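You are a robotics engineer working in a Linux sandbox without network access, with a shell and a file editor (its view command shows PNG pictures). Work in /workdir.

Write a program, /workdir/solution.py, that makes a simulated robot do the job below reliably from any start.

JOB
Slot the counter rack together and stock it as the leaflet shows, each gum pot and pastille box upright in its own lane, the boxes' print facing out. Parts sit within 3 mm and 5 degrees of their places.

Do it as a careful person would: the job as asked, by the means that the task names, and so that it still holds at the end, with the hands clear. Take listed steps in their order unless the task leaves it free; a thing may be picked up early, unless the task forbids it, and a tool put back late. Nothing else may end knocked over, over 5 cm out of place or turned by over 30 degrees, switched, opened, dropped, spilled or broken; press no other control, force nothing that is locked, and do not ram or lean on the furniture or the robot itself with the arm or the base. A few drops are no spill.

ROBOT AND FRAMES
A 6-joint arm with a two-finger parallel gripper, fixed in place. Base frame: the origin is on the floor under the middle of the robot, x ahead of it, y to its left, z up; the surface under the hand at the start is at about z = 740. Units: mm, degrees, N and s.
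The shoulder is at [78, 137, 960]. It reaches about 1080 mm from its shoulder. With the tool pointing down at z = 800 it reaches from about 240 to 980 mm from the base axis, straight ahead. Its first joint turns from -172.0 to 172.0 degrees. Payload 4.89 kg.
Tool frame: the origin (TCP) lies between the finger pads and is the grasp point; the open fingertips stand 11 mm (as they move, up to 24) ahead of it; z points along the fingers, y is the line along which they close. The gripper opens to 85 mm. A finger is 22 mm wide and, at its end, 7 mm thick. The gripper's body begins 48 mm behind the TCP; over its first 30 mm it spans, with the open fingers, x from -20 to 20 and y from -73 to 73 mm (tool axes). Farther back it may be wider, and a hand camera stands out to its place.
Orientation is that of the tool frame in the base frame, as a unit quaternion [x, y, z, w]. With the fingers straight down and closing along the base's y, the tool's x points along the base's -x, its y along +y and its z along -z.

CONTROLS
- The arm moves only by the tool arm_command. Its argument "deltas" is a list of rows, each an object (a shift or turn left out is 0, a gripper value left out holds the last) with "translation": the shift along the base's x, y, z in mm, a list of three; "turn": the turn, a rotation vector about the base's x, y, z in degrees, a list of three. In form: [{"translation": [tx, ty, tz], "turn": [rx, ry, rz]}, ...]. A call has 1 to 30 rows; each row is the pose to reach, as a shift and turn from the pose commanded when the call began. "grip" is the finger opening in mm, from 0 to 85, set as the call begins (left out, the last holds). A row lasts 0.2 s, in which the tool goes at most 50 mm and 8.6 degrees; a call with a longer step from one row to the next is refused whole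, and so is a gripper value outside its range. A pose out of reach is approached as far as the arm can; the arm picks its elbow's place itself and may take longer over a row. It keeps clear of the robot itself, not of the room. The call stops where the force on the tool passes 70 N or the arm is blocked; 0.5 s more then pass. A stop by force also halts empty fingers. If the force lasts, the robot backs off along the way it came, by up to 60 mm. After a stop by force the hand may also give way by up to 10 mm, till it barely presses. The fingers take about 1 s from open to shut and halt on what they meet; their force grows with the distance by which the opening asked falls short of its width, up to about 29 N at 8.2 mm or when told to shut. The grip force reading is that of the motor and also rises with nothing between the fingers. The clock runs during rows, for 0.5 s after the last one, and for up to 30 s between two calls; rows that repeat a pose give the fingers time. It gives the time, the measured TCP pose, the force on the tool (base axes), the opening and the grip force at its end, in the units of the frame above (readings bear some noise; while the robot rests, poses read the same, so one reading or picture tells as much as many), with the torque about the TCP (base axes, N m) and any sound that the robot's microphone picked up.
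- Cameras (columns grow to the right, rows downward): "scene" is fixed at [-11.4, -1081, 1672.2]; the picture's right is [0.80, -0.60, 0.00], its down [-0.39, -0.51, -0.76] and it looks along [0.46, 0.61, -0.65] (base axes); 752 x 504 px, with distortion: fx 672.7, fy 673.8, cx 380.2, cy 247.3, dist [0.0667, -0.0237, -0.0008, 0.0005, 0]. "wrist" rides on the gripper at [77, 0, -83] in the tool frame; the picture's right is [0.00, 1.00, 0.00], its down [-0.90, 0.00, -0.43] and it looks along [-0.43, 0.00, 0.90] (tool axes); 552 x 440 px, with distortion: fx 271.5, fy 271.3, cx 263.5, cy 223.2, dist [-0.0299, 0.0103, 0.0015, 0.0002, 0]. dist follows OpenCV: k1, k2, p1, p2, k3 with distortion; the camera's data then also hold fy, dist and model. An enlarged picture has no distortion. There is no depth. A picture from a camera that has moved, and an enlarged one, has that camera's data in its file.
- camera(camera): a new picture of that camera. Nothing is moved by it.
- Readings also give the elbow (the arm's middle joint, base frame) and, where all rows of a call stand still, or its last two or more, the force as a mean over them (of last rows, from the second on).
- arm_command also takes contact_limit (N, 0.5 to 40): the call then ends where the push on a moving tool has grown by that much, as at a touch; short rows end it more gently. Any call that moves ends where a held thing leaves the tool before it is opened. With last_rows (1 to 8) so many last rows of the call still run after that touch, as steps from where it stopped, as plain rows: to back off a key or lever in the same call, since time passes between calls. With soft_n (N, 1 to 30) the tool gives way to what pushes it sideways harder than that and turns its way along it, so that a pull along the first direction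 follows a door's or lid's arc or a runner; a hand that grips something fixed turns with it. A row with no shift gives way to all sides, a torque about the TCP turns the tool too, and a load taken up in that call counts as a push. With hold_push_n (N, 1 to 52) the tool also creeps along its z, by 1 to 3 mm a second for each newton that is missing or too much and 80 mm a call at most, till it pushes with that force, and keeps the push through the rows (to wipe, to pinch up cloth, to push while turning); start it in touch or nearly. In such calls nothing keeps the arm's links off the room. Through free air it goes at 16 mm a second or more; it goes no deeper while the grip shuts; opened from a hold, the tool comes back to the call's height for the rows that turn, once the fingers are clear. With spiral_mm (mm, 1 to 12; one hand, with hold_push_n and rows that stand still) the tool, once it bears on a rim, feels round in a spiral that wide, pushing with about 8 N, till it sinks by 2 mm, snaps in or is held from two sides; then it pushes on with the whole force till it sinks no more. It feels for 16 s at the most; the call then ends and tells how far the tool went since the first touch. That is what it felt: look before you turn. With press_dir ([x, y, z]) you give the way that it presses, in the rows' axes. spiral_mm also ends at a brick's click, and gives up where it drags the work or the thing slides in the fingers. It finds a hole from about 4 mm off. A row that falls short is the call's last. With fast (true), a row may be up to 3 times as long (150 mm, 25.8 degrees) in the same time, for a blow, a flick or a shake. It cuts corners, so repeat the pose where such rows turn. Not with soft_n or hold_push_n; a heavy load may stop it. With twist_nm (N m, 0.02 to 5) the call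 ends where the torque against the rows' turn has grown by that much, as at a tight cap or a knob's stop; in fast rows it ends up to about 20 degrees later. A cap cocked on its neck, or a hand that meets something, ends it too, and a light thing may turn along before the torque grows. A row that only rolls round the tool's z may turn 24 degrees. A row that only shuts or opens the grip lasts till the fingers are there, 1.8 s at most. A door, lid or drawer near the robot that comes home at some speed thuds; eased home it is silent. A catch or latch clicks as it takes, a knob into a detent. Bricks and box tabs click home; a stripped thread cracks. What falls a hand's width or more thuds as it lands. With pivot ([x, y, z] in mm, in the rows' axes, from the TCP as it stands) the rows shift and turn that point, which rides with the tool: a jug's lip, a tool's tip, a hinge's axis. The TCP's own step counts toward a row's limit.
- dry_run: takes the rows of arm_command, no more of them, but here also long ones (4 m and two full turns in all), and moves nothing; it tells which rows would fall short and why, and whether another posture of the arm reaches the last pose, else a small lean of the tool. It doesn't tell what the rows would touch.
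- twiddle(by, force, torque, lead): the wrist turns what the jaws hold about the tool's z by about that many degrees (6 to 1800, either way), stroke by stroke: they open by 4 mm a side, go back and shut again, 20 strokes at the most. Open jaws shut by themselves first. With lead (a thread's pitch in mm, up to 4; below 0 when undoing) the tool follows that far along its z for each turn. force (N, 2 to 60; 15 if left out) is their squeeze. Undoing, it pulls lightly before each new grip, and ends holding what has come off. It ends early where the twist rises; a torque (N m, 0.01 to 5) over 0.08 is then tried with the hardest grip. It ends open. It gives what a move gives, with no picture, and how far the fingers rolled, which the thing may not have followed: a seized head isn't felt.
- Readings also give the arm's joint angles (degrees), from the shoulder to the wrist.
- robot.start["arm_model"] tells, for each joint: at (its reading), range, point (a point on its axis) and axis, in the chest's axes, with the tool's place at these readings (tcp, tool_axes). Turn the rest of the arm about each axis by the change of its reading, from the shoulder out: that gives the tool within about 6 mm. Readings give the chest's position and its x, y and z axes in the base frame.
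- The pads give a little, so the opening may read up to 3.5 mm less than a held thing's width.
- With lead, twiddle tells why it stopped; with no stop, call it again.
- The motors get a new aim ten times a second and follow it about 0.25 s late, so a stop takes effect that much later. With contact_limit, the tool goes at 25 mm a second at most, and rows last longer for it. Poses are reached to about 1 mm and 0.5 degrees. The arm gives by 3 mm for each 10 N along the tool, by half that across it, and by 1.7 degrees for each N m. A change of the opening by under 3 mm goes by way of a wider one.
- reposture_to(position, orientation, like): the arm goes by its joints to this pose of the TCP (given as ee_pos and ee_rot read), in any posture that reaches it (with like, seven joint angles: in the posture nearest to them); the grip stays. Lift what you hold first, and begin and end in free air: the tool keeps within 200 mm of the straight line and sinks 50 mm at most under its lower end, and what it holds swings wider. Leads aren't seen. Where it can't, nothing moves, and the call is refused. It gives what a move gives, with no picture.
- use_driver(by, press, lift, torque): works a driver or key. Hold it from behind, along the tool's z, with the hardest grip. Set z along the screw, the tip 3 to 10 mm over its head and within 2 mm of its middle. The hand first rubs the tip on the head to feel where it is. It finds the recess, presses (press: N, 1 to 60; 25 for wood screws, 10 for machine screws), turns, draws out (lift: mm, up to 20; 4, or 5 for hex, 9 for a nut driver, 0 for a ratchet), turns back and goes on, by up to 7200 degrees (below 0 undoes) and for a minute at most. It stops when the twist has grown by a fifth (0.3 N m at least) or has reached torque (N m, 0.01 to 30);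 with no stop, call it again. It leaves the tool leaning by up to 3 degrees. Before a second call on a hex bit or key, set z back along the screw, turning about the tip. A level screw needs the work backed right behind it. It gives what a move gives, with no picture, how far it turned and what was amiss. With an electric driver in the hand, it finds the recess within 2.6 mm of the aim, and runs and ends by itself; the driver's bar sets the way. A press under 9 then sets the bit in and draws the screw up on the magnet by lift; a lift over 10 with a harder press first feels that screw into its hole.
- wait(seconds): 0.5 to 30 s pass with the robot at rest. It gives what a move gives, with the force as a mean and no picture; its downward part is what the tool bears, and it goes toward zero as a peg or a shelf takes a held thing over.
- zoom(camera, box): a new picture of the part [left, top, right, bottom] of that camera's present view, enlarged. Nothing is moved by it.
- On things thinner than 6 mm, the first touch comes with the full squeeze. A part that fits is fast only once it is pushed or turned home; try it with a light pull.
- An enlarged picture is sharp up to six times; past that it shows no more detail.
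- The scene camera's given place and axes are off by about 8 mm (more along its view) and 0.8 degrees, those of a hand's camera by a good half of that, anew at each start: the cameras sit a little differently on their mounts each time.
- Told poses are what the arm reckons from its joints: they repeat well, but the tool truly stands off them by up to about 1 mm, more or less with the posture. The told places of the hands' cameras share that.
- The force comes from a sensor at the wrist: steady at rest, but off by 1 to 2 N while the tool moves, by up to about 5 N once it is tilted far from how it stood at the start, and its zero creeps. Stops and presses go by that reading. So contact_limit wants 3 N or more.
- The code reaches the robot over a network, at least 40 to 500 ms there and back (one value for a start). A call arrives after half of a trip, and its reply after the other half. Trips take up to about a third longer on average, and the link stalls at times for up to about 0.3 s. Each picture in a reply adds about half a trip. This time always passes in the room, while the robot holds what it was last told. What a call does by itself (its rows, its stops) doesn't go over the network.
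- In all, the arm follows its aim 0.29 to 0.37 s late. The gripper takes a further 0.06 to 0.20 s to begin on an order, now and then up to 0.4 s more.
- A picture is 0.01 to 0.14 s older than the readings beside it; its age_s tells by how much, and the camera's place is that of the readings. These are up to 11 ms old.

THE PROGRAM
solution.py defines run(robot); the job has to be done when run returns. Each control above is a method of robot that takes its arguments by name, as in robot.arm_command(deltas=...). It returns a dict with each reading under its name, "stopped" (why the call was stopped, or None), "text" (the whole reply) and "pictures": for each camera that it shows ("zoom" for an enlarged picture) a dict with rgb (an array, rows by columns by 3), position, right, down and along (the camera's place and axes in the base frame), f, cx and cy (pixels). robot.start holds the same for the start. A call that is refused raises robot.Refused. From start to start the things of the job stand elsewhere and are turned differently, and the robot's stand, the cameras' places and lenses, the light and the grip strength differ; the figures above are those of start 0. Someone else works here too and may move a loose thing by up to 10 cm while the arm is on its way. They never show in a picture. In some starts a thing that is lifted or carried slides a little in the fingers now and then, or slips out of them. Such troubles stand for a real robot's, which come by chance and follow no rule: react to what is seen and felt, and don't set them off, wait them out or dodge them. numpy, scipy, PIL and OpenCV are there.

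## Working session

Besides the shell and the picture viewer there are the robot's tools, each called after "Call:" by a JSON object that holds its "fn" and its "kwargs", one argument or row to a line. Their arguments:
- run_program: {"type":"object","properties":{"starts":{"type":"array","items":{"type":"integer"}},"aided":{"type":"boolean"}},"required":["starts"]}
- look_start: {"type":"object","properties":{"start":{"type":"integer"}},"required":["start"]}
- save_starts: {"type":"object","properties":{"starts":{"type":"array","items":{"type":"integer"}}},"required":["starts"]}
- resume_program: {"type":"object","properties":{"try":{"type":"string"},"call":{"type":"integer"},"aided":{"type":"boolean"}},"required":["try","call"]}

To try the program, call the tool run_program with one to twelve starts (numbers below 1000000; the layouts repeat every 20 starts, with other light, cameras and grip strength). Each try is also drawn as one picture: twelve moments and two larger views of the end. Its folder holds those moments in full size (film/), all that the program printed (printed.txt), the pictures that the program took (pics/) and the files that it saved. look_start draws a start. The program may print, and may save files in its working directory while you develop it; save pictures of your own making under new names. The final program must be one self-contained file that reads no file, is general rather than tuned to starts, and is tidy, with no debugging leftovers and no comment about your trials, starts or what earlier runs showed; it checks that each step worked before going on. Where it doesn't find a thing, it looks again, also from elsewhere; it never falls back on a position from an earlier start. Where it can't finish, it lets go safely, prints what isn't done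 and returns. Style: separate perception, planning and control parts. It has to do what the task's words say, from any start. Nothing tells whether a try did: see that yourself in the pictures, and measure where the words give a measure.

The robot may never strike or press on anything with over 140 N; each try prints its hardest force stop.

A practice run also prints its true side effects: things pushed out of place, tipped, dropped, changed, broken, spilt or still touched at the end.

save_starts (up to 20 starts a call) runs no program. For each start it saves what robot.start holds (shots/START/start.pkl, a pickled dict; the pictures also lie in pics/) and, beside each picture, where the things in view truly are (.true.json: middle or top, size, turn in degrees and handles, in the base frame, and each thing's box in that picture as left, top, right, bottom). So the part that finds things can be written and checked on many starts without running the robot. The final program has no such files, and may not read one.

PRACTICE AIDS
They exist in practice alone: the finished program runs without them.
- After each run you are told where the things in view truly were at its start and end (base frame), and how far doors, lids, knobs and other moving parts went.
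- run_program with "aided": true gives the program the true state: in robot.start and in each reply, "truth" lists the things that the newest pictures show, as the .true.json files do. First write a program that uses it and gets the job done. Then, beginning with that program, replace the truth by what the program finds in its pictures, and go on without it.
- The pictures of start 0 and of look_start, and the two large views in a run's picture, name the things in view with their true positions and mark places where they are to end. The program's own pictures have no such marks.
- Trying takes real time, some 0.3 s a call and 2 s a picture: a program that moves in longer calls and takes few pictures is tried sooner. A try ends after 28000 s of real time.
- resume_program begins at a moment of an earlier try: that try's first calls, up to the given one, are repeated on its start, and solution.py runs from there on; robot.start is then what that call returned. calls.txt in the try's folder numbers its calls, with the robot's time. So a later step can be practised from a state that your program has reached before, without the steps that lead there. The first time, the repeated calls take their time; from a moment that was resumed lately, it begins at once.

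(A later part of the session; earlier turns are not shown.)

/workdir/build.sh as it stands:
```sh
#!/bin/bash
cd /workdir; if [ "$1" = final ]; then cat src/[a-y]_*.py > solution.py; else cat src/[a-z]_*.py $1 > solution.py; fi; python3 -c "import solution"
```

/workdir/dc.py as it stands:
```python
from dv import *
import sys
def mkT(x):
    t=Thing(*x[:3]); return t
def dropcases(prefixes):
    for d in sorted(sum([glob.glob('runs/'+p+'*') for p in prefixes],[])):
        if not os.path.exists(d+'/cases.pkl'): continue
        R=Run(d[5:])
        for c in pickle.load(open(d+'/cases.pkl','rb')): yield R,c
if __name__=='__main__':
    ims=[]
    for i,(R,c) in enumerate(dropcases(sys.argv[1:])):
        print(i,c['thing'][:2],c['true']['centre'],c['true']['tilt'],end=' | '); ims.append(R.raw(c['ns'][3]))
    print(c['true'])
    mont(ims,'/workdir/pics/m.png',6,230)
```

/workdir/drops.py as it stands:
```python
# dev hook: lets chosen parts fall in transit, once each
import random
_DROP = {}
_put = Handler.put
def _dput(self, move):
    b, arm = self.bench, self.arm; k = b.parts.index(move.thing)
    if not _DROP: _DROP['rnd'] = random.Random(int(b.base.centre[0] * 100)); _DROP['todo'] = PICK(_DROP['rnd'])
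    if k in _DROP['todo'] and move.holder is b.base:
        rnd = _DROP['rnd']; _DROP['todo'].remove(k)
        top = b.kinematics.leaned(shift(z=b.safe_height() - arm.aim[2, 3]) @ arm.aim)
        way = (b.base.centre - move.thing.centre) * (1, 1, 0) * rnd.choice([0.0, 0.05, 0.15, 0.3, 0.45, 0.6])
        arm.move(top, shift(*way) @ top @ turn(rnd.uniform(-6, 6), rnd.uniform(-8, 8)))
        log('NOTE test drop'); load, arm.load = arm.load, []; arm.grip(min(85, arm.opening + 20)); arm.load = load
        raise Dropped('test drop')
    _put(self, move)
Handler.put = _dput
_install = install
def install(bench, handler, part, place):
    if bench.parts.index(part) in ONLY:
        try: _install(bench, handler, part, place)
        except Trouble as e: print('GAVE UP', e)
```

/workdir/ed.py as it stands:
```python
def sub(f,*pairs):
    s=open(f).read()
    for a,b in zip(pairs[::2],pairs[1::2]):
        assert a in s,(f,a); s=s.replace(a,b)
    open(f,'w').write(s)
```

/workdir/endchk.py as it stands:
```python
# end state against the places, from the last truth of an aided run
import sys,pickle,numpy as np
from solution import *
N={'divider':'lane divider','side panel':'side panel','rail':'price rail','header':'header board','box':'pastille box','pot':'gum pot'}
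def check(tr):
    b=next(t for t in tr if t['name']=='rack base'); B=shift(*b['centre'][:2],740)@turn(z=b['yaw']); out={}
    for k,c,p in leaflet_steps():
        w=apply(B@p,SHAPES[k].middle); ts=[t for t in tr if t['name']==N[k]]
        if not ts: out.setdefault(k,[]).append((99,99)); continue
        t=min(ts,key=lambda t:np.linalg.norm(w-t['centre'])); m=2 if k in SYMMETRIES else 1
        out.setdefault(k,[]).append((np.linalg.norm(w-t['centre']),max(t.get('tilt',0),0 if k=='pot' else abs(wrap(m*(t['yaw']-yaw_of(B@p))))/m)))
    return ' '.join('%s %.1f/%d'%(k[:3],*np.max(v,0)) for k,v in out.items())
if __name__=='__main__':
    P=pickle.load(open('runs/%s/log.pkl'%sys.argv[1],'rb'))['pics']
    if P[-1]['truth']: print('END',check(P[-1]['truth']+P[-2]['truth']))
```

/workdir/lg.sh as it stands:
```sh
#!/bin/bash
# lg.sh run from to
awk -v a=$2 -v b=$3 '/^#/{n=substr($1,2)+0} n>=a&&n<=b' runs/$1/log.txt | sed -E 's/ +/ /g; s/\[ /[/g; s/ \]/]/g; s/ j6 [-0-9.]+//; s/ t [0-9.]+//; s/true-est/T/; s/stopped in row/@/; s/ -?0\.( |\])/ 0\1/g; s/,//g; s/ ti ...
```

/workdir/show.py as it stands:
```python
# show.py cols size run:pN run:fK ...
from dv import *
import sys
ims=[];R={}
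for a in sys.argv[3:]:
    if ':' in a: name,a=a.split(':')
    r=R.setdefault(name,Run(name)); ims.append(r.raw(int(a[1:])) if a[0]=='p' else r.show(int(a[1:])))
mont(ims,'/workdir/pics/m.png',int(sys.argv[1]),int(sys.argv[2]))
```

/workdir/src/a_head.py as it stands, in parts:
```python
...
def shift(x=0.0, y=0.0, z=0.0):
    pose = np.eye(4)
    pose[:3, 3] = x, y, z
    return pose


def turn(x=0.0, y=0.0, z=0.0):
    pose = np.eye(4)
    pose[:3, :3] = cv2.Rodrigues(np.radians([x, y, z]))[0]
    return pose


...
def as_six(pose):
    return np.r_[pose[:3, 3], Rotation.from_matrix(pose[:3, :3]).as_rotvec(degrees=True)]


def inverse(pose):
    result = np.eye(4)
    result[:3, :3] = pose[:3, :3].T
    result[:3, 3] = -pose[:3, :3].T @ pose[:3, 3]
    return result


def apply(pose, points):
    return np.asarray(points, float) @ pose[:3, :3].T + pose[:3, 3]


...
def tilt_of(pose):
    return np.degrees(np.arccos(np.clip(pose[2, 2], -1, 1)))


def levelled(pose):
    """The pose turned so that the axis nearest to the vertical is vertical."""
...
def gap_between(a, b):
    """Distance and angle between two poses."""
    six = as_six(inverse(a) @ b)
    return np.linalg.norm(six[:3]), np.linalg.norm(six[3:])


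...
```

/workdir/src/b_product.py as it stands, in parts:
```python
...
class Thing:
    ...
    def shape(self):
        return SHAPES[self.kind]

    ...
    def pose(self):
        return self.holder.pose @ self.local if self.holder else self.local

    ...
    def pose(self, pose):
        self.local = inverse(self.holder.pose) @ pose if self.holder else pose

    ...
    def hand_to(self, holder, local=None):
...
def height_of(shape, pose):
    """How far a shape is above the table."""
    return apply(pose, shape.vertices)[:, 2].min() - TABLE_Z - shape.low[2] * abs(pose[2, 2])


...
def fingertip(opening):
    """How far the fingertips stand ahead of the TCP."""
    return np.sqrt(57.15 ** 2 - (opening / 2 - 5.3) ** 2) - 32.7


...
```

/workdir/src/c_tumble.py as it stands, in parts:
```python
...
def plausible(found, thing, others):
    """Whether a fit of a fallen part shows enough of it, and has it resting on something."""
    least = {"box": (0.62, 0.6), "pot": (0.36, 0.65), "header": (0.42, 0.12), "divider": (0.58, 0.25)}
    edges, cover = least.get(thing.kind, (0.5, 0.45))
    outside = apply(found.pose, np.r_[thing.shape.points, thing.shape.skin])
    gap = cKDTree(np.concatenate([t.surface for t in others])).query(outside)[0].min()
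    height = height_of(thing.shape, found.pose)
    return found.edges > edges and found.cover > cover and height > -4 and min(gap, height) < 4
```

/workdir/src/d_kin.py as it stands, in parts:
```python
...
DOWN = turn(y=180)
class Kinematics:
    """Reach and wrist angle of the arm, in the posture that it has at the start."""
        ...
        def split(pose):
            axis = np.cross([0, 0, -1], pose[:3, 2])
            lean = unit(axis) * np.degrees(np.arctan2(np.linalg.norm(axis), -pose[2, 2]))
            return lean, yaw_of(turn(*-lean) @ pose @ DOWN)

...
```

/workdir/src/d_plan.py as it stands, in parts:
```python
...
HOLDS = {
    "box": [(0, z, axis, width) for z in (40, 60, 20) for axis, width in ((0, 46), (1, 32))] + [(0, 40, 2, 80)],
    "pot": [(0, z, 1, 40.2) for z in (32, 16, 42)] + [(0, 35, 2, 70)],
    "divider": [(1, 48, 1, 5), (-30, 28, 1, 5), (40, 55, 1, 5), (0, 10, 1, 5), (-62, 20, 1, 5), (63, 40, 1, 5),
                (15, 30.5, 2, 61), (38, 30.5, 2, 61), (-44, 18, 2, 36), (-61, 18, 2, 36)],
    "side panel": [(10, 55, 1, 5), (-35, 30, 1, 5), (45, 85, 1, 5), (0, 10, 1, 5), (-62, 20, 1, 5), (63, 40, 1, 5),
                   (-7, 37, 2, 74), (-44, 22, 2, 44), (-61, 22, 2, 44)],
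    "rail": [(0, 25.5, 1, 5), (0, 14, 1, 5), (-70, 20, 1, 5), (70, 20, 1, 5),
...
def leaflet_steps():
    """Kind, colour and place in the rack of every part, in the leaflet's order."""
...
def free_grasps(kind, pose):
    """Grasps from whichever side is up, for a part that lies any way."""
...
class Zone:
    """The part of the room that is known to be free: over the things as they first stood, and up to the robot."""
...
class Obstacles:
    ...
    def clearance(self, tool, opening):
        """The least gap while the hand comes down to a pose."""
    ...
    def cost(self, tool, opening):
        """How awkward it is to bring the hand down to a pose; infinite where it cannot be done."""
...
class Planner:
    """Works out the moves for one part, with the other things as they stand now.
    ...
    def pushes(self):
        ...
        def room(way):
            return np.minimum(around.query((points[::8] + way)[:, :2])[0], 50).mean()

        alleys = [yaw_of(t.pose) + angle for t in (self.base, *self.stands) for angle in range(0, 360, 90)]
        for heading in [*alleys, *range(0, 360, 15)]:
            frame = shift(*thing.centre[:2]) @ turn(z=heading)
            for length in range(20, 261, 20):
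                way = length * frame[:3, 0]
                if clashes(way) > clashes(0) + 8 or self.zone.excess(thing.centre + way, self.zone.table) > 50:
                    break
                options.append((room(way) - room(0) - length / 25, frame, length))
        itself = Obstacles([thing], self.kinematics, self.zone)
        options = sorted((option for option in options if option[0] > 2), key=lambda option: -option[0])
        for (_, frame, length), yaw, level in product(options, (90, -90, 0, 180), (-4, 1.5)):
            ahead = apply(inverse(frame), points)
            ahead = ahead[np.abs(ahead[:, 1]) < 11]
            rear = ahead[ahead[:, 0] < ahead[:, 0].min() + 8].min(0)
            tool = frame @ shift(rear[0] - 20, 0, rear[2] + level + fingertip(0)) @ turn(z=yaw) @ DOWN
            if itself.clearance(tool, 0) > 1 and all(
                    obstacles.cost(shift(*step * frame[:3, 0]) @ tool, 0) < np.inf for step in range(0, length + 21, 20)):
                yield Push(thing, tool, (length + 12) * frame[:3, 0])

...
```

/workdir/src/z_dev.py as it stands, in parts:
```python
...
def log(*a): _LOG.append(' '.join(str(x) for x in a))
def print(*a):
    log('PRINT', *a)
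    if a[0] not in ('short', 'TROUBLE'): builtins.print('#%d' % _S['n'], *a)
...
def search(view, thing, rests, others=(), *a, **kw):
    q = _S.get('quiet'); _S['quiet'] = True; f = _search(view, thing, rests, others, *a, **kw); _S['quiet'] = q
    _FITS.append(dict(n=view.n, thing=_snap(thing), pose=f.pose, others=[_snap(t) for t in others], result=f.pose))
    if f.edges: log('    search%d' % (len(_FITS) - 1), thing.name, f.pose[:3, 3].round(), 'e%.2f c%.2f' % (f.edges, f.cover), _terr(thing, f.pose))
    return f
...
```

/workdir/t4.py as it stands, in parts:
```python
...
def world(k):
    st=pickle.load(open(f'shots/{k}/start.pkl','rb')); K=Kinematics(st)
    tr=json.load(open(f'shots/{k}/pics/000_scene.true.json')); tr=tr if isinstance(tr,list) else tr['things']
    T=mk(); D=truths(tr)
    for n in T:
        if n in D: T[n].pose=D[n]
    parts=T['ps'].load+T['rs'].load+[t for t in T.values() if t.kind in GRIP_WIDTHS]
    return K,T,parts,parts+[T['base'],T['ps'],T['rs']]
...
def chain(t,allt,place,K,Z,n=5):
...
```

```bash
cd /workdir && python3 - <<'E'
from ed import sub
sub('src/c_tumble.py','''"divider": (0.58, 0.25)}''','''"divider": (0.65, 0.25)}''',
'''    height = height_of(thing.shape, found.pose)
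    return found.edges > edges and''','''    height = height_of(thing.shape, found.pose)
    teetering = gap > 6 and gap_between(found.pose, levelled(found.pose))[1] > 8
    return found.edges > edges + 0.17 * teetering and''')
E
grep -n "def levelled" -A8 src/a_head.py; ./lg.sh 037_start105 153 185 130 | grep -v "^    " | grep -v "zoom" | head -50; python3 show.py 3 480 037_start105:p163 p165 p167
```

```text
70:def levelled(pose):
71-    """The pose turned so that the axis nearest to the vertical is vertical."""
72-    steepest = pose[:3, np.abs(pose[2, :3]).argmax()]
73-    axis = np.cross(steepest * np.sign(steepest[2]), [0, 0, 1])
74-    result = turn(*unit(axis) * np.degrees(np.arcsin(np.linalg.norm(axis)))) @ pose
75-    result[:3, 3] = pose[:3, 3]
76-    return result
77-
78-
 = tumbled_fit (array([623.01 46.84 759.08]) 21 'e0.90 c0.95')
 TUMBLE T [0.5 -0.7 0.4] yaw -0.1 tilt 21/21.3
>> push
#154 arm 12 {'grip': 1.0} [685.9 -5.8 962.6] F [0.2 -0.2 -0.1] w 0.0 32.7 
 fit67 refit brown base [0.04 0.2 0.03 -0.06 -0.03 0] e0.95 c0.92 T [0.2 0.6 0] yaw 0.1
 fit68 refit wood panel stand [0.42 -0.16 0.05 -0.05 -0.02 -0.06] e0.70 c0.84 T [-0.8 -0.6 -0.2] yaw -0.1
 fit69 refit wood panel stand [0.43 -0.18 0.06 -0.04 -0.02 -0.13] e0.70 c0.85 T [-0.8 -0.5 -0.2] yaw -0.0
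 fit70 follow purple box [0.63 -0.37 0 0. 0 -0.2] e0.94 c0.91 T [-1. 0.5 0.5] yaw -0.1
 fit71 follow red box [1.3 0 -0. 0 -0. -0.55] e0.95 c0.93 T [0.5 0.9 0.5] yaw 0.2
 = refresh False
#156 arm 23 {'cont': 4} [686.1 -6.2 862.8] F [0.3 -0.5 -0.6] w 0.0 32.6 
#157 arm 21 {'cont': 4} [605.9 39.7 862.8] F [0.4 -0.1 0.1] w 0.0 33.0 
#158 arm 6 [608.6 38.6 922.9] F [-0.3 -0.4 -0.5] w 0.0 33.1 
>> find teal side panel
#159 arm 26 {'grip': 85.0} [563.9 74.3 1080.3] F [0.1 -0.3 -0.6] w 85.2 0.0 
#162 arm 13 {'grip': 85.0} [538.1 120.0 979.9] F [0.1 -0.1 -0.2] w 85.2 0.1 
#164 arm 13 {'grip': 85.0} [498.9 77.7 980.6] F [0.5 0.3 -0.2] w 85.2 0.2 
#166 arm 13 {'grip': 85.0} [533.3 31.6 980.5] F [0.1 0.5 -0.3] w 85.2 0.0 
 = tumbled_fit (array([615.07 51.1  759.46]) 27 'e0.82 c0.92')
 TUMBLE T [0.3 -1. 0.1] yaw -0.1 tilt 27/27.0
 = MOVE white divider tilt 0>0 panel stand lean 0>0 w5 [627. 95. 779.] [626. 133. 748.]
>> take white divider
#169 arm 12 {'grip': 17.5} [634.2 94.9 933.2] F [-0.1 -0.8 0.1] w 17.2 0.1 
 fit72 follow teal side panel [-0.09 -0.11 0 -0. 0 0.14] e0.92 c0.95 T [0.4 -0.9 0.1] yaw -0.3 tilt 27/27.0
 = refresh False
 fit73 refit wood panel stand [0.05 -0.25 -0.1 -0.05 -0.03 -0.06] e0.69 c0.94 T [-0.4 -0.5 0] yaw -0.1
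 fit74 refit wood panel stand [0.05 -0.25 -0.1 -0.05 -0.02 -0.05] e0.68 c0.93 T [-0.5 -0.5 0] yaw -0.1
 fit75 refit white divider [0.11 -0.12 0.04 -0.06 0.02 0.01] e0.96 c0.99 T [0. -0.6 -0.6] yaw -0.1
#172 arm 4 [634.3 94.7 849.2] F [0.6 -0.8 0.2] w 17.2 0.0 
#173 arm 10 {'cont': 5} [633.7 94.5 813.8] F [0.5 -0.1 0.2] w 17.2 0.0 
#174 arm 5 [633.7 94.5 813.9] F [0.4 0.1 0.1] w 17.2 0.1 mean force: [0.5 -0.12 0.16]
#175 arm 1 {'grip': 0.0} [633.7 94.5 813.9] F [0.2 0.2 0.1] w 4.8 38.4 mean force: [0.42 0.05 0.12]
#176 arm 5 {'cont': 12} [633.7 94.3 828.0] F [0.3 -0.7 -0.6] w 4.8 39.1 
#177 arm 5 [633.7 94.3 827.9] F [0.2 -0.6 -0.9] w 4.8 38.1 mean force: [0.38 -0.55 -0.85]
>> put white divider
#178 arm 7 [632.7 133.3 968.9] F [0.1 -0.3 -0.9] w 4.8 38.8 
 fit76 follow teal side panel [-0.21 0.2 0 -0. 0 0.1] e0.90 c0.96 T [0.5 -1.2 0.2] yaw -0.2 tilt 27/27.0
 fit77 follow orange box [0.07 -0.14 0 0. 0 -0.53] e0.99 c1.00 T [0.7 -0.6 0.5] yaw 0.2
 = refresh False
>> insert white divider
#180 arm 25 {'cont': 6} [633.2 132.3 854.2] F [0.4 -0.1 -0.4] w 4.8 38.7 
>> look_close white divider
 fit78 refit wood panel stand [0.05 -0.18 0.01 0 0.01 0] e0.66 c0.96 T [-0.5 -0.3 0] yaw -0.1
 fit79 refit wood panel stand [0.05 -0.18 0 0. 0.01 -0.02] e0.65 c0.96 T [-0.5 -0.3 0] yaw -0.1
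 fit80 look_close white divider [1.46 -0.04 0 0.01 0 0.28] e0.76 c0.87 T [0.7 -0.5 0.3] yaw -0.3
#182 arm 9 [634.8 132.5 845.7] F [0.5 -0.4 -0.2] w 4.8 38.7 mean force: [0.51 -0.25 -0.22]
>> sink white divider
#183 arm 25 {'cont': 4} [634.5 132.3 813.7] F [0.1 -0.5 0.4] w 4.8 38.2 @ 21: TOUCH
#184 arm 1 {'grip': 9.5} [634.5 132.3 813.7] F [0.2 -0.3 0.2] w 10.0 0.0 mean force: [0.25 -0.34 0.27]
#185 arm 5 [634.4 132.1 858.5] F [0.6 -0.5 -0.7] w 10.0 0.1 
```

View /workdir/pics/m.png

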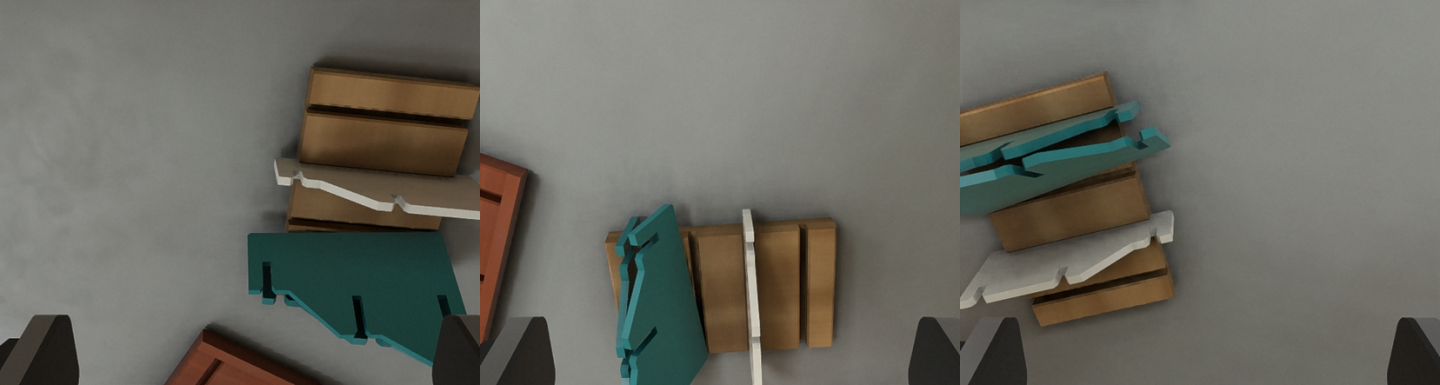

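```bash
cd /workdir && cat t15.py; cat > t32.py <<'E'
from t30 import *
name,R,ns,t,o,tr=[c for c in C if c[0]=='037/105#168'][0]
T=[c for c in pickle.load(open(R.dir+'/log.pkl','rb'))['tumbles'] if c['ns'][-1]==168][0]
t.pose=T['result']; K=Kinematics(pickle.load(open('shots/105/start.pkl','rb')))
Z=Zone(np.concatenate([x.corners for x in o]),K.shoulder); P=Planner(t,o,K,Z)
tw=[x for x in o if x.kind=='side panel'][0]; print(as_six(inverse(tw.pose)@t.pose))
for th,pl in ((t,P),(tw,Planner(tw,[t]+[x for x in o if x is not tw],K,Z))):
  print([ (g.cost,round(180-tilt_of(th.pose@g.tool)),round(pl.obstacles.clearance(th.pose@g.tool,g.opening),1), pl.obstacles.cost(th.pose@g.tool,g.opening)<1e9) for g in free_grasps(th.kind,th.pose) if pl.obstacles.clearance(th.pose@g.tool,g.opening)>-1.5])
E
python3 t32.py | sed 's/np.float64//g; s/np.//g'
```

```text
from dc import *
from t4 import world,chain,Pool
C=list(dropcases(['020','021'])); P=pickle.load(open('t11.pkl','rb'))
def one(i):
    R,c=C[i]; K,T,parts,allt=world(int(R.dir.split('start')[1])); Z=Zone(np.concatenate([t.corners for t in allt]),K.shoulder)
    t=mkT(c['thing']); o=[mkT(x) for x in c['others']]; t.pose=P[i]; t0=time.time()
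    place=next(p for k,col,p in leaflet_steps() if (k,col)==(t.kind,t.colour))
    return '%d t%d '%(i,c['true']['tilt'])+' '.join(chain(t,o+[t],place,K,Z))+' %.0fs'%(time.time()-t0)
if __name__=='__main__': print('\n'.join(Pool(2).map(one,[int(a) for a in sys.argv[1:]] or list(P),1)))
[-12.81  32.62  11.33  26.99   1.2    5.91]
[(2.0, 27, (-0.6), False), (2.0, 33, (-0.6), False), (2.0, 33, (-0.6), False), (2.0, 45, (-0.6), False), (2.0, 45, (-0.6), False), (2.0, 51, (-0.6), False), (2.0, 51, (-0.6), False), (2.0, 57, (-0.6), False), (2.0, 57, (-0.6), False), (2.0, 27, (-0.6), False), (2.0, 33, (-0.6), False), (2.0, 33, (-0.6), False), (2.0, 45, (-0.6), False), (2.0, 45, (-0.6), False), (2.0, 51, (-0.6), False), (2.0, 51, (-0.6), False), (2.0, 57, (-0.6), False), (2.0, 57, (-0.6), False), (3.5, 27, (-0.6), False), (3.5, 33, (-0.6), False), (3.5, 33, (-0.6), False), (3.5, 45, (-0.6), False), (3.5, 45, (-0.6), False), (3.5, 51, (-0.6), False), (3.5, 51, (-0.6), False), (3.5, 57, (-0.6), False), (3.5, 57, (-0.6), False)]
[(1.0, 0, (-0.5), False), (1.0, 20, (-1.1), False), (1.0, 20, (-0.2), False), (1.0, 38, (-0.5), False), (1.0, 0, (-0.5), False), (1.0, 20, (-1.0), False), (1.0, 20, (-1.1), False), (3.5, 0, (-0.7), False), (3.5, 20, (-1.0), False), (3.5, 20, (-1.0), False), (3.5, 38, (-0.7), False), (3.5, 38, (-1.0), False), (3.5, 45, (-0.7), False), (3.5, 52, (-0.7), False)]
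```

```bash
cd /workdir && cat >> t32.py <<'E'
print('----')
for th,pl in ((t,P),(tw,Planner(tw,[t]+[x for x in o if x is not tw],K,Z))):
  out=[]
  for x,z in [(x,z) for x in (-68,-62,-45) for z in (10,20,30,40)]+[(-25,54),(-8,70),(25,78),(50,90)]+[(x,z) for x in (62,68) for z in (10,25,40,60,80,90)]:
    HOLDS['side panel']=[(x,z,1,5)]
    gs=[(round(pl.obstacles.clearance(th.pose@g.tool,g.opening),1),round(180-tilt_of(th.pose@g.tool))) for g in free_grasps(th.kind,th.pose) if pl.obstacles.cost(th.pose@g.tool,g.opening)<1e9]
    if gs: out.append(((x,z),max(gs)))
  print(out)
E
python3 t32.py | sed 's/np.float64//g; s/np.//g' | sed -n '/----/,$p'; cat t4.py
```

```text
----
[((-68, 20), ((1.5), 27)), ((-68, 30), ((1.5), 27)), ((-68, 40), ((1.5), 27))]
[((68, 80), ((0.9), 0)), ((68, 90), ((0.9), 0))]
from dv import *
from multiprocessing import Pool
def world(k):
    st=pickle.load(open(f'shots/{k}/start.pkl','rb')); K=Kinematics(st)
    tr=json.load(open(f'shots/{k}/pics/000_scene.true.json')); tr=tr if isinstance(tr,list) else tr['things']
    T=mk(); D=truths(tr)
    for n in T:
        if n in D: T[n].pose=D[n]
    parts=T['ps'].load+T['rs'].load+[t for t in T.values() if t.kind in GRIP_WIDTHS]
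    return K,T,parts,parts+[T['base'],T['ps'],T['rs']]
def desc(m):
    return '%s%d/%d%s'%(m.thing.kind[0],180-tilt_of(m.source@m.grasp.tool)+.5,180-tilt_of(m.target@m.grasp.tool)+.5,'' if m.holder and m.holder.kind=='base' else '>'+(m.holder.kind[0].upper() if m.holder else 'T')+'%d'%round(tilt_of(m.target))+'w%d'%m.grasp.width)
def chain(t,allt,place,K,Z,n=5):
    out=[]
    for _ in range(n):
        m=next(Planner(t,[x for x in allt if x is not t],K,Z).moves(place),None)
        if not m: out.append(t.kind[0]+'--'); break
        if isinstance(m,Push): out.append('PUSH%s'%m.way[:2].round()); t.pose=shift(*m.way)@t.pose; continue
        out.append(desc(m)); m.thing.hand_to(m.holder); m.thing.pose=m.target
        if m.holder and m.holder.kind=='base': break
    return out
def one(k):
    K,T,parts,allt=world(k); base=T['base']; out=[]; t0=time.time(); Z=Zone(np.concatenate([t.corners for t in allt]),K.shoulder)
    for kind,c,place in leaflet_steps():
        t=next(t for t in parts if (t.kind,t.colour)==(kind,c) and t.holder is not base)
        out+=chain(t,allt,place,K,Z,3); t.hand_to(base,place)
    return f'{k} {time.time()-t0:.0f}s '+' '.join(out).replace('0/0','')
if __name__=='__main__': print('\n'.join(Pool(2).map(one,range(20))))
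```

```bash
cd /workdir && cat > t33.py <<'E'
# synthetic: a plate stands on the stand's top and leans on a neighbour
from t4 import *
import sys
def one(k):
    rnd=np.random.default_rng(k); K,T,parts,allt=world(k%20); base=T['base']; Z=Zone(np.concatenate([t.corners for t in allt]),K.shoulder); S=leaflet_steps(); t0=time.time()
    i,j=[(0,1),(0,1),(0,2),(1,3),(2,3),(4,5),(5,6)][k%7]; t,n=parts[i],parts[j]; stand=t.holder
    for p,s in zip(parts[:i],S): p.hand_to(base,s[2])
    side=np.sign(t.local[1,3]-n.local[1,3]); d=rnd.uniform(14,24) if i>3 else rnd.uniform(20,45); x=rnd.uniform(-12,12); t.hand_to(None); tree=cKDTree(apply(n.pose,np.r_[n.shape.points,n.shape.skin]))
    for lean in range(5,91):
        p=stand.pose@shift(x,n.local[1,3]+side*d,18+2.5*np.sin(np.radians(lean)))@turn(x=side*lean); q=apply(inverse(n.pose)@p,np.r_[t.shape.points,t.shape.skin])
        if ((np.abs(q[:,1])<2.5)&(tree.query(apply(n.pose,q))[0]<2)).any(): break
    t.pose=p
    return '%d %s/%s x%.0f t%d '%(k,t.kind[0],n.kind[0],x,lean)+' '.join(chain(t,allt,S[i][2],K,Z,7))+' %.0fs'%(time.time()-t0)
if __name__=='__main__': print('\n'.join(Pool(2).map(one,[int(a) for a in sys.argv[1:]] or range(28),1)))
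E
export OMP_NUM_THREADS=1 OPENBLAS_NUM_THREADS=1; timeout 570 python3 t33.py
```

```text
0 d/d x-6 t31 PUSH[149. -86.] d36/20>P0w5 d0/0 4s
1 d/d x11 t28 PUSH[112.   0.] d28/0>P0w5 d0/0 4s
2 d/s x-5 t21 s0/0>T0w5 d21/0>P0w5 d0/0 9s
3 d/s x-6 t17 s0/0>P0w5 d17/0>P0w5 d0/0 9s
4 s/s x0 t25 s44/38>P0w5 s0/0 1s
5 r/r x7 t42 h0/0>P0w5 PUSH[-194.   86.] r42/0>P0w5 r0/0 18s
6 r/h x-4 t32 h0/0>P0w5 r32/0>P0w5 r0/0 10s
7 d/d x10 t31 PUSH[147.  39.] d36/20>P0w5 d0/0 4s
8 d/d x12 t24 s0/0>T0w5 d-- 20s
9 d/s x-5 t38 d10/28>P0w10 d0/0 1s
10 d/s x-7 t41 d13/28>P0w10 d0/0 1s
11 s/s x-0 t13 s-- 11s
12 r/r x11 t31 h0/0>P0w5 PUSH[147.  39.] r48/38>P0w5 r0/0 14s
13 r/h x9 t41 h0/0>P0w5 r45/20>P0w5 r0/0 12s
14 d/d x-3 t37 PUSH[158.  67.] d1/38>P0w14 d0/0 5s
15 d/d x8 t33 PUSH[167. -42.] d49/38>P0w5 d0/0 3s
16 d/s x-2 t29 s0/0>T0w5 d29/0>P0w5 d0/0 12s
17 d/s x-8 t37 PUSH[166.  45.] d1/38>P0w14 d0/0 5s
18 s/s x5 t17 s-- 8s
19 r/r x10 t35 h0/0>P0w5 PUSH[224.  60.] r40/20>R0w5 r0/0 18s
20 r/h x-1 t26 h0/0>P0w5 r32/20>P0w5 r0/0 12s
21 d/d x3 t35 PUSH[132.   0.] PUSH[ 65. -65.] d40/20>P0w5 d0/0 6s
22 d/d x-7 t25 s0/0>T0w5 s0/0>T0w5 d-- 36s
23 d/s x3 t33 PUSH[50. 14.] d38/20>P0w5 d0/0 12s
24 d/s x-2 t23 s0/0>P0w5 d23/0>P0w5 d0/0 8s
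25 s/s x-12 t13 s24/20>P0w5 s0/0 1s
26 r/r x-6 t36 h0/0>P0w5 PUSH[-243.   65.] r36/0>P0w5 r0/0 12s
27 r/h x-4 t36 h0/0>P0w5 r41/20>P0w5 r0/0 12s
```

```bash
cd /workdir && python3 - <<'E'
from ed import sub
sub('src/d_plan.py','''(-62, 20, 1, 5), (63, 40, 1, 5),
                (15, 30.5, 2, 61), (38, 30.5, 2, 61), (-44, 18, 2, 36), (-61, 18, 2, 36)],''','''(-62, 20, 1, 5), (63, 40, 1, 5),
                (15, 30.5, 2, 61), (38, 30.5, 2, 61), (-44, 18, 2, 36), (-61, 18, 2, 36),
                (-68, 35, 1, 5), (69, 55, 1, 5)],''',
'''(-44, 22, 2, 44), (-61, 22, 2, 44)],''','''(-44, 22, 2, 44), (-61, 22, 2, 44), (-68, 43, 1, 5), (69, 88, 1, 5), (54, 96, 1, 5)],''')
E
export OMP_NUM_THREADS=1 OPENBLAS_NUM_THREADS=1; timeout 570 python3 t33.py 0 1 7 8 11 14 15 18 21 22 28 29 32 35 36 39
```

```text
0 d/d x-6 t31 d36/20>P0w5 d0/0 1s
1 d/d x11 t28 d28/0>P0w5 d0/0 1s
7 d/d x10 t31 PUSH[147.  39.] d36/20>P0w5 d0/0 4s
8 d/d x12 t24 d31/20>P0w5 d0/0 1s
11 s/s x-0 t13 s13/0>P0w5 s0/0 2s
14 d/d x-3 t37 PUSH[158.  67.] d1/38>P0w14 d0/0 5s
15 d/d x8 t33 PUSH[167. -42.] d49/38>P0w5 d0/0 3s
18 s/s x5 t17 s17/0>P0w5 s0/0 1s
21 d/d x3 t35 PUSH[132.   0.] PUSH[ 65. -65.] d40/20>P0w5 d0/0 6s
22 d/d x-7 t25 d44/38>P0w5 d0/0 1s
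28 d/d x9 t38 PUSH[-192.    0.] d42/20>P0w5 d0/0 6s
29 d/d x0 t18 PUSH[-132.    0.] d27/20>P0w5 d0/0 3s
32 s/s x2 t13 s13/0>P0w5 s0/0 1s
35 d/d x-1 t25 s0/0>T0w5 s0/0>T0w5 d-- 28s
36 d/d x-2 t21 s0/0>T0w5 s0/0>T0w5 d-- 32s
39 s/s x1 t19 b0/0>T0w46 PUSH[52. -5.] s19/0>P0w5 s0/0 15s
```

```bash
cd /workdir && python3 - <<'E'
from ed import sub
sub('src/d_plan.py','''        options = sorted((option for option in options if option[0] > 2), key=lambda option: -option[0])
        for (_, frame, length), yaw, level in product(options, (90, -90, 0, 180), (-4, 1.5)):
            ahead = apply(inverse(frame), points)
            ahead = ahead[np.abs(ahead[:, 1]) < 11]
            rear = ahead[ahead[:, 0] < ahead[:, 0].min() + 8].min(0)
            tool = frame @ shift(rear[0] - 20, 0, rear[2] + level + fingertip(0)) @ turn(z=yaw) @ DOWN
''','''        options.sort(key=lambda option: -option[0])
        for aside, (_, frame, length), yaw, level in product((0, 9, -9), options, (90, -90, 0, 180), (-4, 1.5)):
            ahead = apply(inverse(frame), points)
            ahead = ahead[np.abs(ahead[:, 1] - aside) < 11]
            rear = ahead[ahead[:, 0] < ahead[:, 0].min() + 8].min(0)
            tool = frame @ shift(rear[0] - 20, aside, rear[2] + level + fingertip(0)) @ turn(z=yaw) @ DOWN
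''','''                options.append((room(way) - room(0) - length / 25, frame, length))
''','''                gain = room(way) - room(0) - length / 25
                if gain > 2 or (length == 40 and heading in alleys):
                    options.append((gain, frame, length))
''')
E
export OMP_NUM_THREADS=1 OPENBLAS_NUM_THREADS=1; timeout 570 python3 t33.py 7 21 35 36 42 43 49 50 56 57 63 64; timeout 400 python3 t15.py
```

```text
7 d/d x10 t31 PUSH[147.  39.] d36/20>P0w5 d0/0 4s
21 d/d x3 t35 PUSH[132.   0.] PUSH[ 65. -65.] d40/20>P0w5 d0/0 6s
35 d/d x-1 t25 PUSH[166. -45.] d32/20>P0w5 d0/0 12s
36 d/d x-2 t21 PUSH[163. 102.] d29/20>P0w5 d0/0 14s
42 d/d x-1 t35 PUSH[166.  45.] d35/0>P0w5 d0/0 4s
43 d/d x-11 t32 d48/38>P0w5 d0/0 1s
49 d/d x2 t26 PUSH[-70. -15.] d32/20>P0w5 d0/0 6s
50 d/d x8 t36 PUSH[152. -11.] d36/0>P0w5 d0/0 4s
56 d/d x-12 t34 d49/38>P0w5 d0/0 1s
57 d/d x-1 t33 PUSH[256.  93.] d33/0>P0w5 d0/0 4s
63 d/d x12 t30 d36/20>P0w5 d0/0 1s
64 d/d x1 t40 PUSH[-166.  -96.] d2/38>P0w14 d0/0 7s
0 t90 b20/20>T90w46 b38/52>T0w46 b0/0 2s
1 t90 p0/0>T90w40 p45/45>T0w40 p0/0 9s
2 t90 b0/0>T90w46 b38/52>T0w46 b0/0 2s
4 t90 b0/0>T90w32 b38/52>T0w32 b0/0 1s
5 t0 p2/0 2s
6 t41 d3/38>P0w14 d0/0 1s
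7 t0 r0/0>R0w5 r0/0 0s
8 t90 b0/0>T90w46 b0/0>T90w46 b38/52>T0w46 b0/0 4s
9 t90 p10/1>T90w40 p38/52>T0w40 p0/0 6s
10 t90 b0/0>T90w46 b38/52>T0w46 b0/0 2s
11 t90 b0/0>T90w46 b0/0>T90w46 b38/52>T0w46 b0/0 4s
12 t0 p2/0 1s
13 t68 PUSH[191.  19.] d22/46>P0w17 d0/0 4s
14 t104 r45/34>P90w28 r52/38>R0w5 r0/0 3s
15 t0 d0/0>P0w5 d0/0 0s
16 t90 r45/45>R90w28 r52/38>R0w5 r0/0 4s
17 t64 b0/0>T0w46 b0/0>T0w46 s31/62>P0w17 s0/0 10s
18 t77 h31/46>R0w17 h0/0 1s
19 t78 d37/46>P90w17 d52/38>P0w5 d0/0 6s
20 t0 r0/0>R0w5 r0/0 1s
21 t92 s38/47>P90w44 s45/45>P0w5 s0/0 6s
22 t0 h0/0>R0w5 h0/0 0s
23 t41 PUSH[-152.   -3.] d3/38>P0w14 d0/0 2s
24 t0 r0/0>R0w5 r0/0 0s
25 t0 s0/0>P0w5 s0/0 0s
26 t102 h45/46>P90w17 h45/45>P0w5 h0/0 2s
27 t90 d45/45>P90w36 d38/52>P0w5 d0/0 5s
28 t90 r52/38>P90w28 r52/38>R0w5 r0/0 5s
29 t96 s45/47>P90w44 s45/45>P0w5 s0/0 6s
30 t5 h6/0>P0w5 h0/0 1s
31 t61 d50/46>P90w17 d38/52>P0w5 d0/0 5s
32 t0 r0/0>R0w5 r0/0 1s
33 t103 h46/46>P90w17 h45/45>R0w5 h0/0 3s
```

```bash
cd /workdir && cat > pick3.py <<'E'
ONLY = (0, 1, 2, 4)
def PICK(rnd): return [0, 1, 2, 4]
E
cat > mv.sh <<'E'
#!/bin/bash
# moves and troubles of runs, compact
for d in runs/$1*; do echo -n "${d##*start}: "; awk '/^#/{n=$1} /= MOVE/{printf "%s %s %s%s %s | ", n, substr($4,1,3), $(NF-13>5?NF-13:5), "", ""} 0' /dev/null; python3 - $d <<'P'
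import sys,re
n=0;out=[]
for l in open(sys.argv[1]+'/log.txt'):
    if l[0]=='#': n=l.split()[0]
    m=re.search(r'MOVE \w+ (\w+).* tilt (\S+) (\w+).* lean (\S+) (w\d+)',l)
    if m: out.append(m[1][0]+('.' if m[3]=='base' else '%s:%s%s/%s%s'%(n,m[2],m[3][0].upper(),m[4],m[5])))
    elif 'test drop' in l and 'NOTE' in l: out.append('DROP')
    elif '>> push' in l: out.append('push'+n)
    elif 'tumbled_fit' in l: out.append(re.search(r"e\d.\d\d",l)[0][2:])
    elif ('TROUBLE' in l or 'GAVE' in l or 'Error' in l) and 'test drop' not in l: out.append('[%s %s]'%(n,' '.join(l.split()[2:])[:60]))
print(' '.join(out))
P
done
E
chmod +x mv.sh; ./build.sh "pick3.py drops.py"; ./mv.sh 037_start108
```

```text
108: d. DROP .82 s#37:0>0N/0>0w5 d#54:28>0P/28>0w5 .94 [#66 take things were moved] d#66:21>0P/21>0w5 .91 d. s. DROP .93 s#136:36>0P/36>0w5 .85 s. r. r#224:0>0R/30>30w5 r. h. DROP .98 h#299:47>0R/1>46w18 [#303 take things were moved] h#303:47>0R/1>46w18 .67 h.
```

Call:
{"fn": "run_program", "kwargs": {
  "starts": [103,109,111,112,114,117],
  "aided": true
}}

```text
start 103: the program ran to its end; ended at 1597 s after 575 calls; force stops 0; side effects: none; picture: runs/038_start103/film.png
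truly, at the start (base frame, mm): rack base middle [551.0, -124.0, 761.0], turned -84.0 degrees; side panel middle [565.0, 186.0, 795.0], turned 16.0 degrees; lane divider middle [586.0, 113.0, 778.0], turned 16.0 degrees; lane divider middle [575.0, 150.0, 778.0], turned 16.0 degrees; side panel middle [596.0, 77.0, 795.0], turned 16.0 degrees; price rail middle [490.0, -335.0, 762.0], turned 32.0 degrees; price rail middle [510.0, -367.0, 762.0], turned 32.0 degrees; header board middle [530.0, -400.0, 813.0], turned 32.0 degrees; gum pot middle [579.0, -567.0, 775.0], turned 59.0 degrees; gum pot middle [804.0, -174.0, 775.0], turned -48.0 degrees; gum pot middle [728.0, -501.0, 775.0], turned -130.0 degrees; pastille box middle [389.0, 191.0, 780.0], turned 82.0 degrees; pastille box middle [704.0, 26.0, 780.0], turned 49.0 degrees; pastille box middle [724.0, 307.0, 780.0], turned 155.0 degrees; grooved stand middle [581.0, 132.0, 749.0], turned -74.0 degrees
truly, at the end (base frame, mm): rack base middle [551.0, -124.0, 761.0], turned -84.0 degrees; side panel middle [573.0, 172.0, 795.0], turned 17.0 degrees; lane divider middle [584.0, 103.0, 788.0], turned -164.0 degrees; lane divider middle [584.0, 136.0, 778.0], turned 17.0 degrees; side panel middle [575.0, 107.0, 805.0], turned -164.0 degrees; price rail middle [553.0, -124.0, 797.0], turned 96.0 degrees; price rail middle [510.0, -368.0, 762.0], turned 32.0 degrees; header board middle [530.0, -400.0, 813.0], turned 32.0 degrees; gum pot middle [579.0, -567.0, 775.0], turned 59.0 degrees; gum pot middle [804.0, -174.0, 775.0], turned -48.0 degrees; gum pot middle [728.0, -501.0, 775.0], turned -130.0 degrees; pastille box middle [389.0, 191.0, 780.0], turned 82.0 degrees; pastille box middle [704.0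, 26.0, 780.0], turned 49.0 degrees; pastille box middle [724.0, 307.0, 780.0], turned 155.0 degrees; grooved stand middle [589.0, 117.0, 749.0], turned -73.0 degrees; grooved stand middle [510.0, -368.0, 749.0], turned -58.0 degrees
#414 GAVE UP the white divider was not found
#454 GAVE UP the wood panel stand was not found
#473 GAVE UP the wood panel stand was not found
#575 Not done: white divider, white divider, teal side panel, teal side panel, yellow rail, teal header, purple box, red box, orange box, blue pot, green pot, pink pot

start 109: the program ran to its end; ended at 882 s after 302 calls; force stops 0; side effects: none; picture: runs/038_start109/film.png
truly, at the start (base frame, mm): rack base middle [622.0, -328.0, 761.0], turned -168.0 degrees; side panel middle [527.0, -47.0, 795.0], turned -20.0 degrees; lane divider middle [502.0, -119.0, 778.0], turned -20.0 degrees; lane divider middle [514.0, -83.0, 778.0], turned -20.0 degrees; side panel middle [489.0, -154.0, 795.0], turned -20.0 degrees; price rail middle [715.0, -541.0, 762.0], turned -6.0 degrees; price rail middle [711.0, -579.0, 762.0], turned -6.0 degrees; header board middle [707.0, -617.0, 813.0], turned -6.0 degrees; gum pot middle [648.0, -750.0, 775.0], turned -13.0 degrees; gum pot middle [512.0, -602.0, 775.0], turned -5.0 degrees; gum pot middle [813.0, -336.0, 775.0], turned 0.0 degrees; pastille box middle [835.0, -264.0, 780.0], turned 147.0 degrees; pastille box middle [570.0, 77.0, 780.0], turned -127.0 degrees; pastille box middle [765.0, -171.0, 780.0], turned -124.0 degrees; grooved stand middle [508.0, -101.0, 749.0], turned -110.0 degrees
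truly, at the end (base frame, mm): rack base middle [622.0, -328.0, 761.0], turned -168.0 degrees; side panel middle [529.0, -41.0, 795.0], turned -20.0 degrees; lane divider middle [654.0, -322.0, 778.0], turned -78.0 degrees; lane divider middle [590.0, -335.0, 778.0], turned -78.0 degrees; side panel middle [717.0, -308.0, 795.0], turned -78.0 degrees; price rail middle [623.0, -330.0, 797.0], turned 12.0 degrees; price rail middle [711.0, -579.0, 762.0], turned -6.0 degrees; header board middle [707.0, -617.0, 813.0], turned -6.0 degrees; gum pot middle [648.0, -750.0, 775.0], turned -13.0 degrees; gum pot middle [512.0, -602.0, 775.0], turned -5.0 degrees; gum pot middle [813.0, -336.0, 775.0], turned 0.0 degrees; pastille box middle [835.0, -264.0, 780.0], turned 147.0 degrees; pastille box middle [570.0, 77.0, 780.0], turned -127.0 degrees; pastille box middle [765.0, -171.0, 780.0], turned -124.0 degrees; grooved stand middle [509.0, -94.0, 749.0], turned -110.0 degrees; leaflet middle [1005.0, -278.0, 873.0], turned -92.0 degrees
#302 Not done: teal side panel, yellow rail, teal header, purple box, red box, orange box, blue pot, green pot, pink pot

start 111: the program ran to its end; ended at 1893 s after 779 calls; force stops 0; side effects: none; picture: runs/038_start111/film.png
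truly, at the start (base frame, mm): rack base middle [688.0, -217.0, 761.0], turned -177.0 degrees; side panel middle [584.0, 35.0, 795.0], turned 24.0 degrees; lane divider middle [615.0, -35.0, 778.0], turned 24.0 degrees; lane divider middle [599.0, 0.0, 778.0], turned 24.0 degrees; side panel middle [631.0, -69.0, 795.0], turned 24.0 degrees; price rail middle [783.0, -410.0, 762.0], turned 31.0 degrees; price rail middle [802.0, -443.0, 762.0], turned 31.0 degrees; header board middle [822.0, -475.0, 813.0], turned 31.0 degrees; gum pot middle [662.0, -697.0, 775.0], turned 49.0 degrees; gum pot middle [786.0, -613.0, 775.0], turned -15.0 degrees; gum pot middle [602.0, -613.0, 775.0], turned -151.0 degrees; pastille box middle [903.0, 22.0, 780.0], turned 96.0 degrees; pastille box middle [748.0, 199.0, 780.0], turned -114.0 degrees; pastille box middle [909.0, -235.0, 780.0], turned -148.0 degrees; grooved stand middle [607.0, -17.0, 749.0], turned -66.0 degrees
truly, at the end (base frame, mm): rack base middle [688.0, -218.0, 761.0], turned -178.0 degrees; side panel middle [594.0, 25.0, 795.0], turned 21.0 degrees; lane divider middle [721.0, -217.0, 779.0], turned -88.0 degrees; lane divider middle [607.0, 4.0, 779.0], turned 21.0 degrees; side panel middle [786.0, -215.0, 795.0], turned -88.0 degrees; price rail middle [689.0, -220.0, 797.0], turned 2.0 degrees; price rail middle [804.0, -444.0, 762.0], turned 30.0 degrees; header board middle [823.0, -477.0, 813.0], turned 30.0 degrees; gum pot middle [662.0, -697.0, 775.0], turned 49.0 degrees; gum pot middle [786.0, -613.0, 775.0], turned -15.0 degrees; gum pot middle [602.0, -613.0, 775.0], turned -151.0 degrees; pastille box middle [903.0, 22.0, 780.0], turned 96.0 degrees; pastille box middle [748.0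, 199.0, 780.0], turned -114.0 degrees; pastille box middle [909.0, -235.0, 780.0], turned -148.0 degrees; grooved stand middle [615.0, -32.0, 749.0], turned -69.0 degrees; leaflet middle [1057.0, -292.0, 873.0], turned -89.0 degrees
#334 GAVE UP the white divider could not be taken up
#779 Not done: white divider, teal side panel, yellow rail, teal header, purple box, red box, orange box, blue pot, green pot, pink pot

start 112: the program ran to its end; ended at 2041 s after 746 calls; force stops 0; side effects: none; picture: runs/038_start112/film.png
truly, at the start (base frame, mm): rack base middle [548.0, -240.0, 761.0], turned -95.0 degrees; side panel middle [534.0, 83.0, 795.0], turned -14.0 degrees; lane divider middle [515.0, 9.0, 778.0], turned -14.0 degrees; lane divider middle [524.0, 46.0, 778.0], turned -14.0 degrees; side panel middle [506.0, -28.0, 795.0], turned -14.0 degrees; price rail middle [719.0, -405.0, 762.0], turned 0.0 degrees; price rail middle [719.0, -443.0, 762.0], turned 0.0 degrees; header board middle [719.0, -481.0, 813.0], turned 0.0 degrees; gum pot middle [638.0, -544.0, 775.0], turned 113.0 degrees; gum pot middle [601.0, -634.0, 775.0], turned 140.0 degrees; gum pot middle [465.0, -495.0, 775.0], turned 160.0 degrees; pastille box middle [708.0, -280.0, 780.0], turned -168.0 degrees; pastille box middle [646.0, 112.0, 780.0], turned 126.0 degrees; pastille box middle [683.0, -37.0, 780.0], turned 54.0 degrees; grooved stand middle [520.0, 28.0, 749.0], turned -104.0 degrees
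truly, at the end (base frame, mm): rack base middle [549.0, -240.0, 761.0], turned -95.0 degrees; side panel middle [533.0, 82.0, 795.0], turned -14.0 degrees; lane divider middle [552.0, -208.0, 778.0], turned -5.0 degrees; lane divider middle [547.0, -273.0, 778.0], turned -5.0 degrees; side panel middle [476.0, -22.0, 777.0], turned -14.0 degrees; price rail middle [551.0, -241.0, 797.0], turned -95.0 degrees; price rail middle [719.0, -443.0, 762.0], turned 0.0 degrees; header board middle [719.0, -481.0, 813.0], turned 0.0 degrees; gum pot middle [638.0, -544.0, 775.0], turned 113.0 degrees; gum pot middle [601.0, -634.0, 775.0], turned 140.0 degrees; gum pot middle [465.0, -495.0, 775.0], turned 160.0 degrees; pastille box middle [708.0, -280.0, 780.0], turned -168.0 degrees; pastille box middle [646.0, 112.0, 780.0], turned 126.0 degrees; pastille box middle [683.0, -37.0, 780.0], turned 54.0 degrees; grooved stand middle [519.0, 26.0, 749.0], turned -104.0 degrees; grooved stand middle [719.0, -443.0, 749.0], turned -90.0 degrees
#688 GAVE UP test drop
#746 Not done: teal side panel, teal side panel, yellow rail, teal header, purple box, red box, orange box, blue pot, green pot, pink pot

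start 114: the program ran to its end; ended at 1656 s after 608 calls; force stops 0; side effects: none; picture: runs/038_start114/film.png
truly, at the start (base frame, mm): rack base middle [555.0, -260.0, 761.0], turned -12.0 degrees; side panel middle [417.0, 5.0, 795.0], turned 23.0 degrees; lane divider middle [446.0, -65.0, 778.0], turned 23.0 degrees; lane divider middle [432.0, -30.0, 778.0], turned 23.0 degrees; side panel middle [461.0, -100.0, 795.0], turned 23.0 degrees; price rail middle [628.0, -407.0, 762.0], turned 4.0 degrees; price rail middle [631.0, -445.0, 762.0], turned 4.0 degrees; header board middle [633.0, -483.0, 813.0], turned 4.0 degrees; gum pot middle [441.0, -569.0, 775.0], turned 40.0 degrees; gum pot middle [453.0, -440.0, 775.0], turned -69.0 degrees; gum pot middle [538.0, -558.0, 775.0], turned 132.0 degrees; pastille box middle [573.0, 179.0, 780.0], turned 97.0 degrees; pastille box middle [673.0, -50.0, 780.0], turned -12.0 degrees; pastille box middle [572.0, -109.0, 780.0], turned -27.0 degrees; grooved stand middle [439.0, -47.0, 749.0], turned -67.0 degrees
truly, at the end (base frame, mm): rack base middle [557.0, -263.0, 761.0], turned -10.0 degrees; side panel middle [449.0, 41.0, 752.0], turned 22.0 degrees; lane divider middle [525.0, -257.0, 778.0], turned 80.0 degrees; lane divider middle [589.0, -269.0, 778.0], turned 79.0 degrees; side panel middle [461.0, -245.0, 795.0], turned 80.0 degrees; price rail middle [557.0, -262.0, 797.0], turned -10.0 degrees; price rail middle [631.0, -445.0, 762.0], turned 3.0 degrees; header board middle [633.0, -483.0, 813.0], turned 3.0 degrees; gum pot middle [441.0, -569.0, 775.0], turned 40.0 degrees; gum pot middle [453.0, -440.0, 775.0], turned -69.0 degrees; gum pot middle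 [538.0, -558.0, 775.0], turned 132.0 degrees; pastille box middle [573.0, 179.0, 780.0], turned 97.0 degrees; pastille box middle [673.0, -50.0, 780.0], turned -12.0 degrees; pastille box middle [597.0, -58.0, 756.0], turned -26.0 degrees; grooved stand middle [631.0, -445.0, 749.0], turned -87.0 degrees; grooved stand middle [473.0, -78.0, 749.0], turned -70.0 degrees
#608 Not done: teal side panel, yellow rail, teal header, purple box, red box, orange box, blue pot, green pot, pink pot

start 117: the program ran to its end; ended at 1607 s after 579 calls; force stops 0; side effects: none; picture: runs/038_start117/film.png
truly, at the start (base frame, mm): rack base middle [454.0, -252.0, 761.0], turned 161.0 degrees; side panel middle [536.0, 46.0, 795.0], turned 20.0 degrees; lane divider middle [562.0, -26.0, 778.0], turned 20.0 degrees; lane divider middle [549.0, 10.0, 778.0], turned 20.0 degrees; side panel middle [574.0, -62.0, 795.0], turned 20.0 degrees; price rail middle [621.0, -416.0, 762.0], turned 4.0 degrees; price rail middle [623.0, -454.0, 762.0], turned 4.0 degrees; header board middle [626.0, -492.0, 813.0], turned 4.0 degrees; gum pot middle [770.0, -615.0, 775.0], turned 67.0 degrees; gum pot middle [541.0, -609.0, 775.0], turned -114.0 degrees; gum pot middle [375.0, -486.0, 775.0], turned -146.0 degrees; pastille box middle [794.0, 148.0, 780.0], turned 12.0 degrees; pastille box middle [725.0, -164.0, 780.0], turned -76.0 degrees; pastille box middle [742.0, 0.0, 780.0], turned -87.0 degrees
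truly, at the end (base frame, mm): rack base middle [454.0, -252.0, 761.0], turned 161.0 degrees; side panel middle [537.0, 47.0, 795.0], turned 19.0 degrees; lane divider middle [484.0, -263.0, 778.0], turned -109.0 degrees; lane divider middle [494.0, -135.0, 742.0], turned 0.0 degrees; side panel middle [546.0, -284.0, 795.0], turned -109.0 degrees; price rail middle [453.0, -254.0, 797.0], turned -19.0 degrees; price rail middle [623.0, -454.0, 762.0], turned 4.0 degrees; header board middle [626.0, -492.0, 813.0], turned 4.0 degrees; gum pot middle [770.0, -615.0, 775.0], turned 67.0 degrees; gum pot middle [541.0, -609.0, 775.0], turned -114.0 degrees; gum pot middle [375.0, -486.0, 775.0], turned -146.0 degrees; pastille box middle [725.0, -164.0, 780.0], turned -76.0 degrees; pastille box middle [742.0, 0.0, 780.0], turned -87.0 degrees; grooved stand middle [555.0, -7.0, 749.0], turned -71.0 degrees; grooved stand middle [623.0, -454.0, 749.0], turned -86.0 degrees; leaflet middle [947.0, -161.0, 873.0], turned -86.0 degrees
#374 GAVE UP the arm was stopped on its way
#579 Not done: white divider, teal side panel, yellow rail, teal header, purple box, red box, orange box, blue pot, green pot, pink pot
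```

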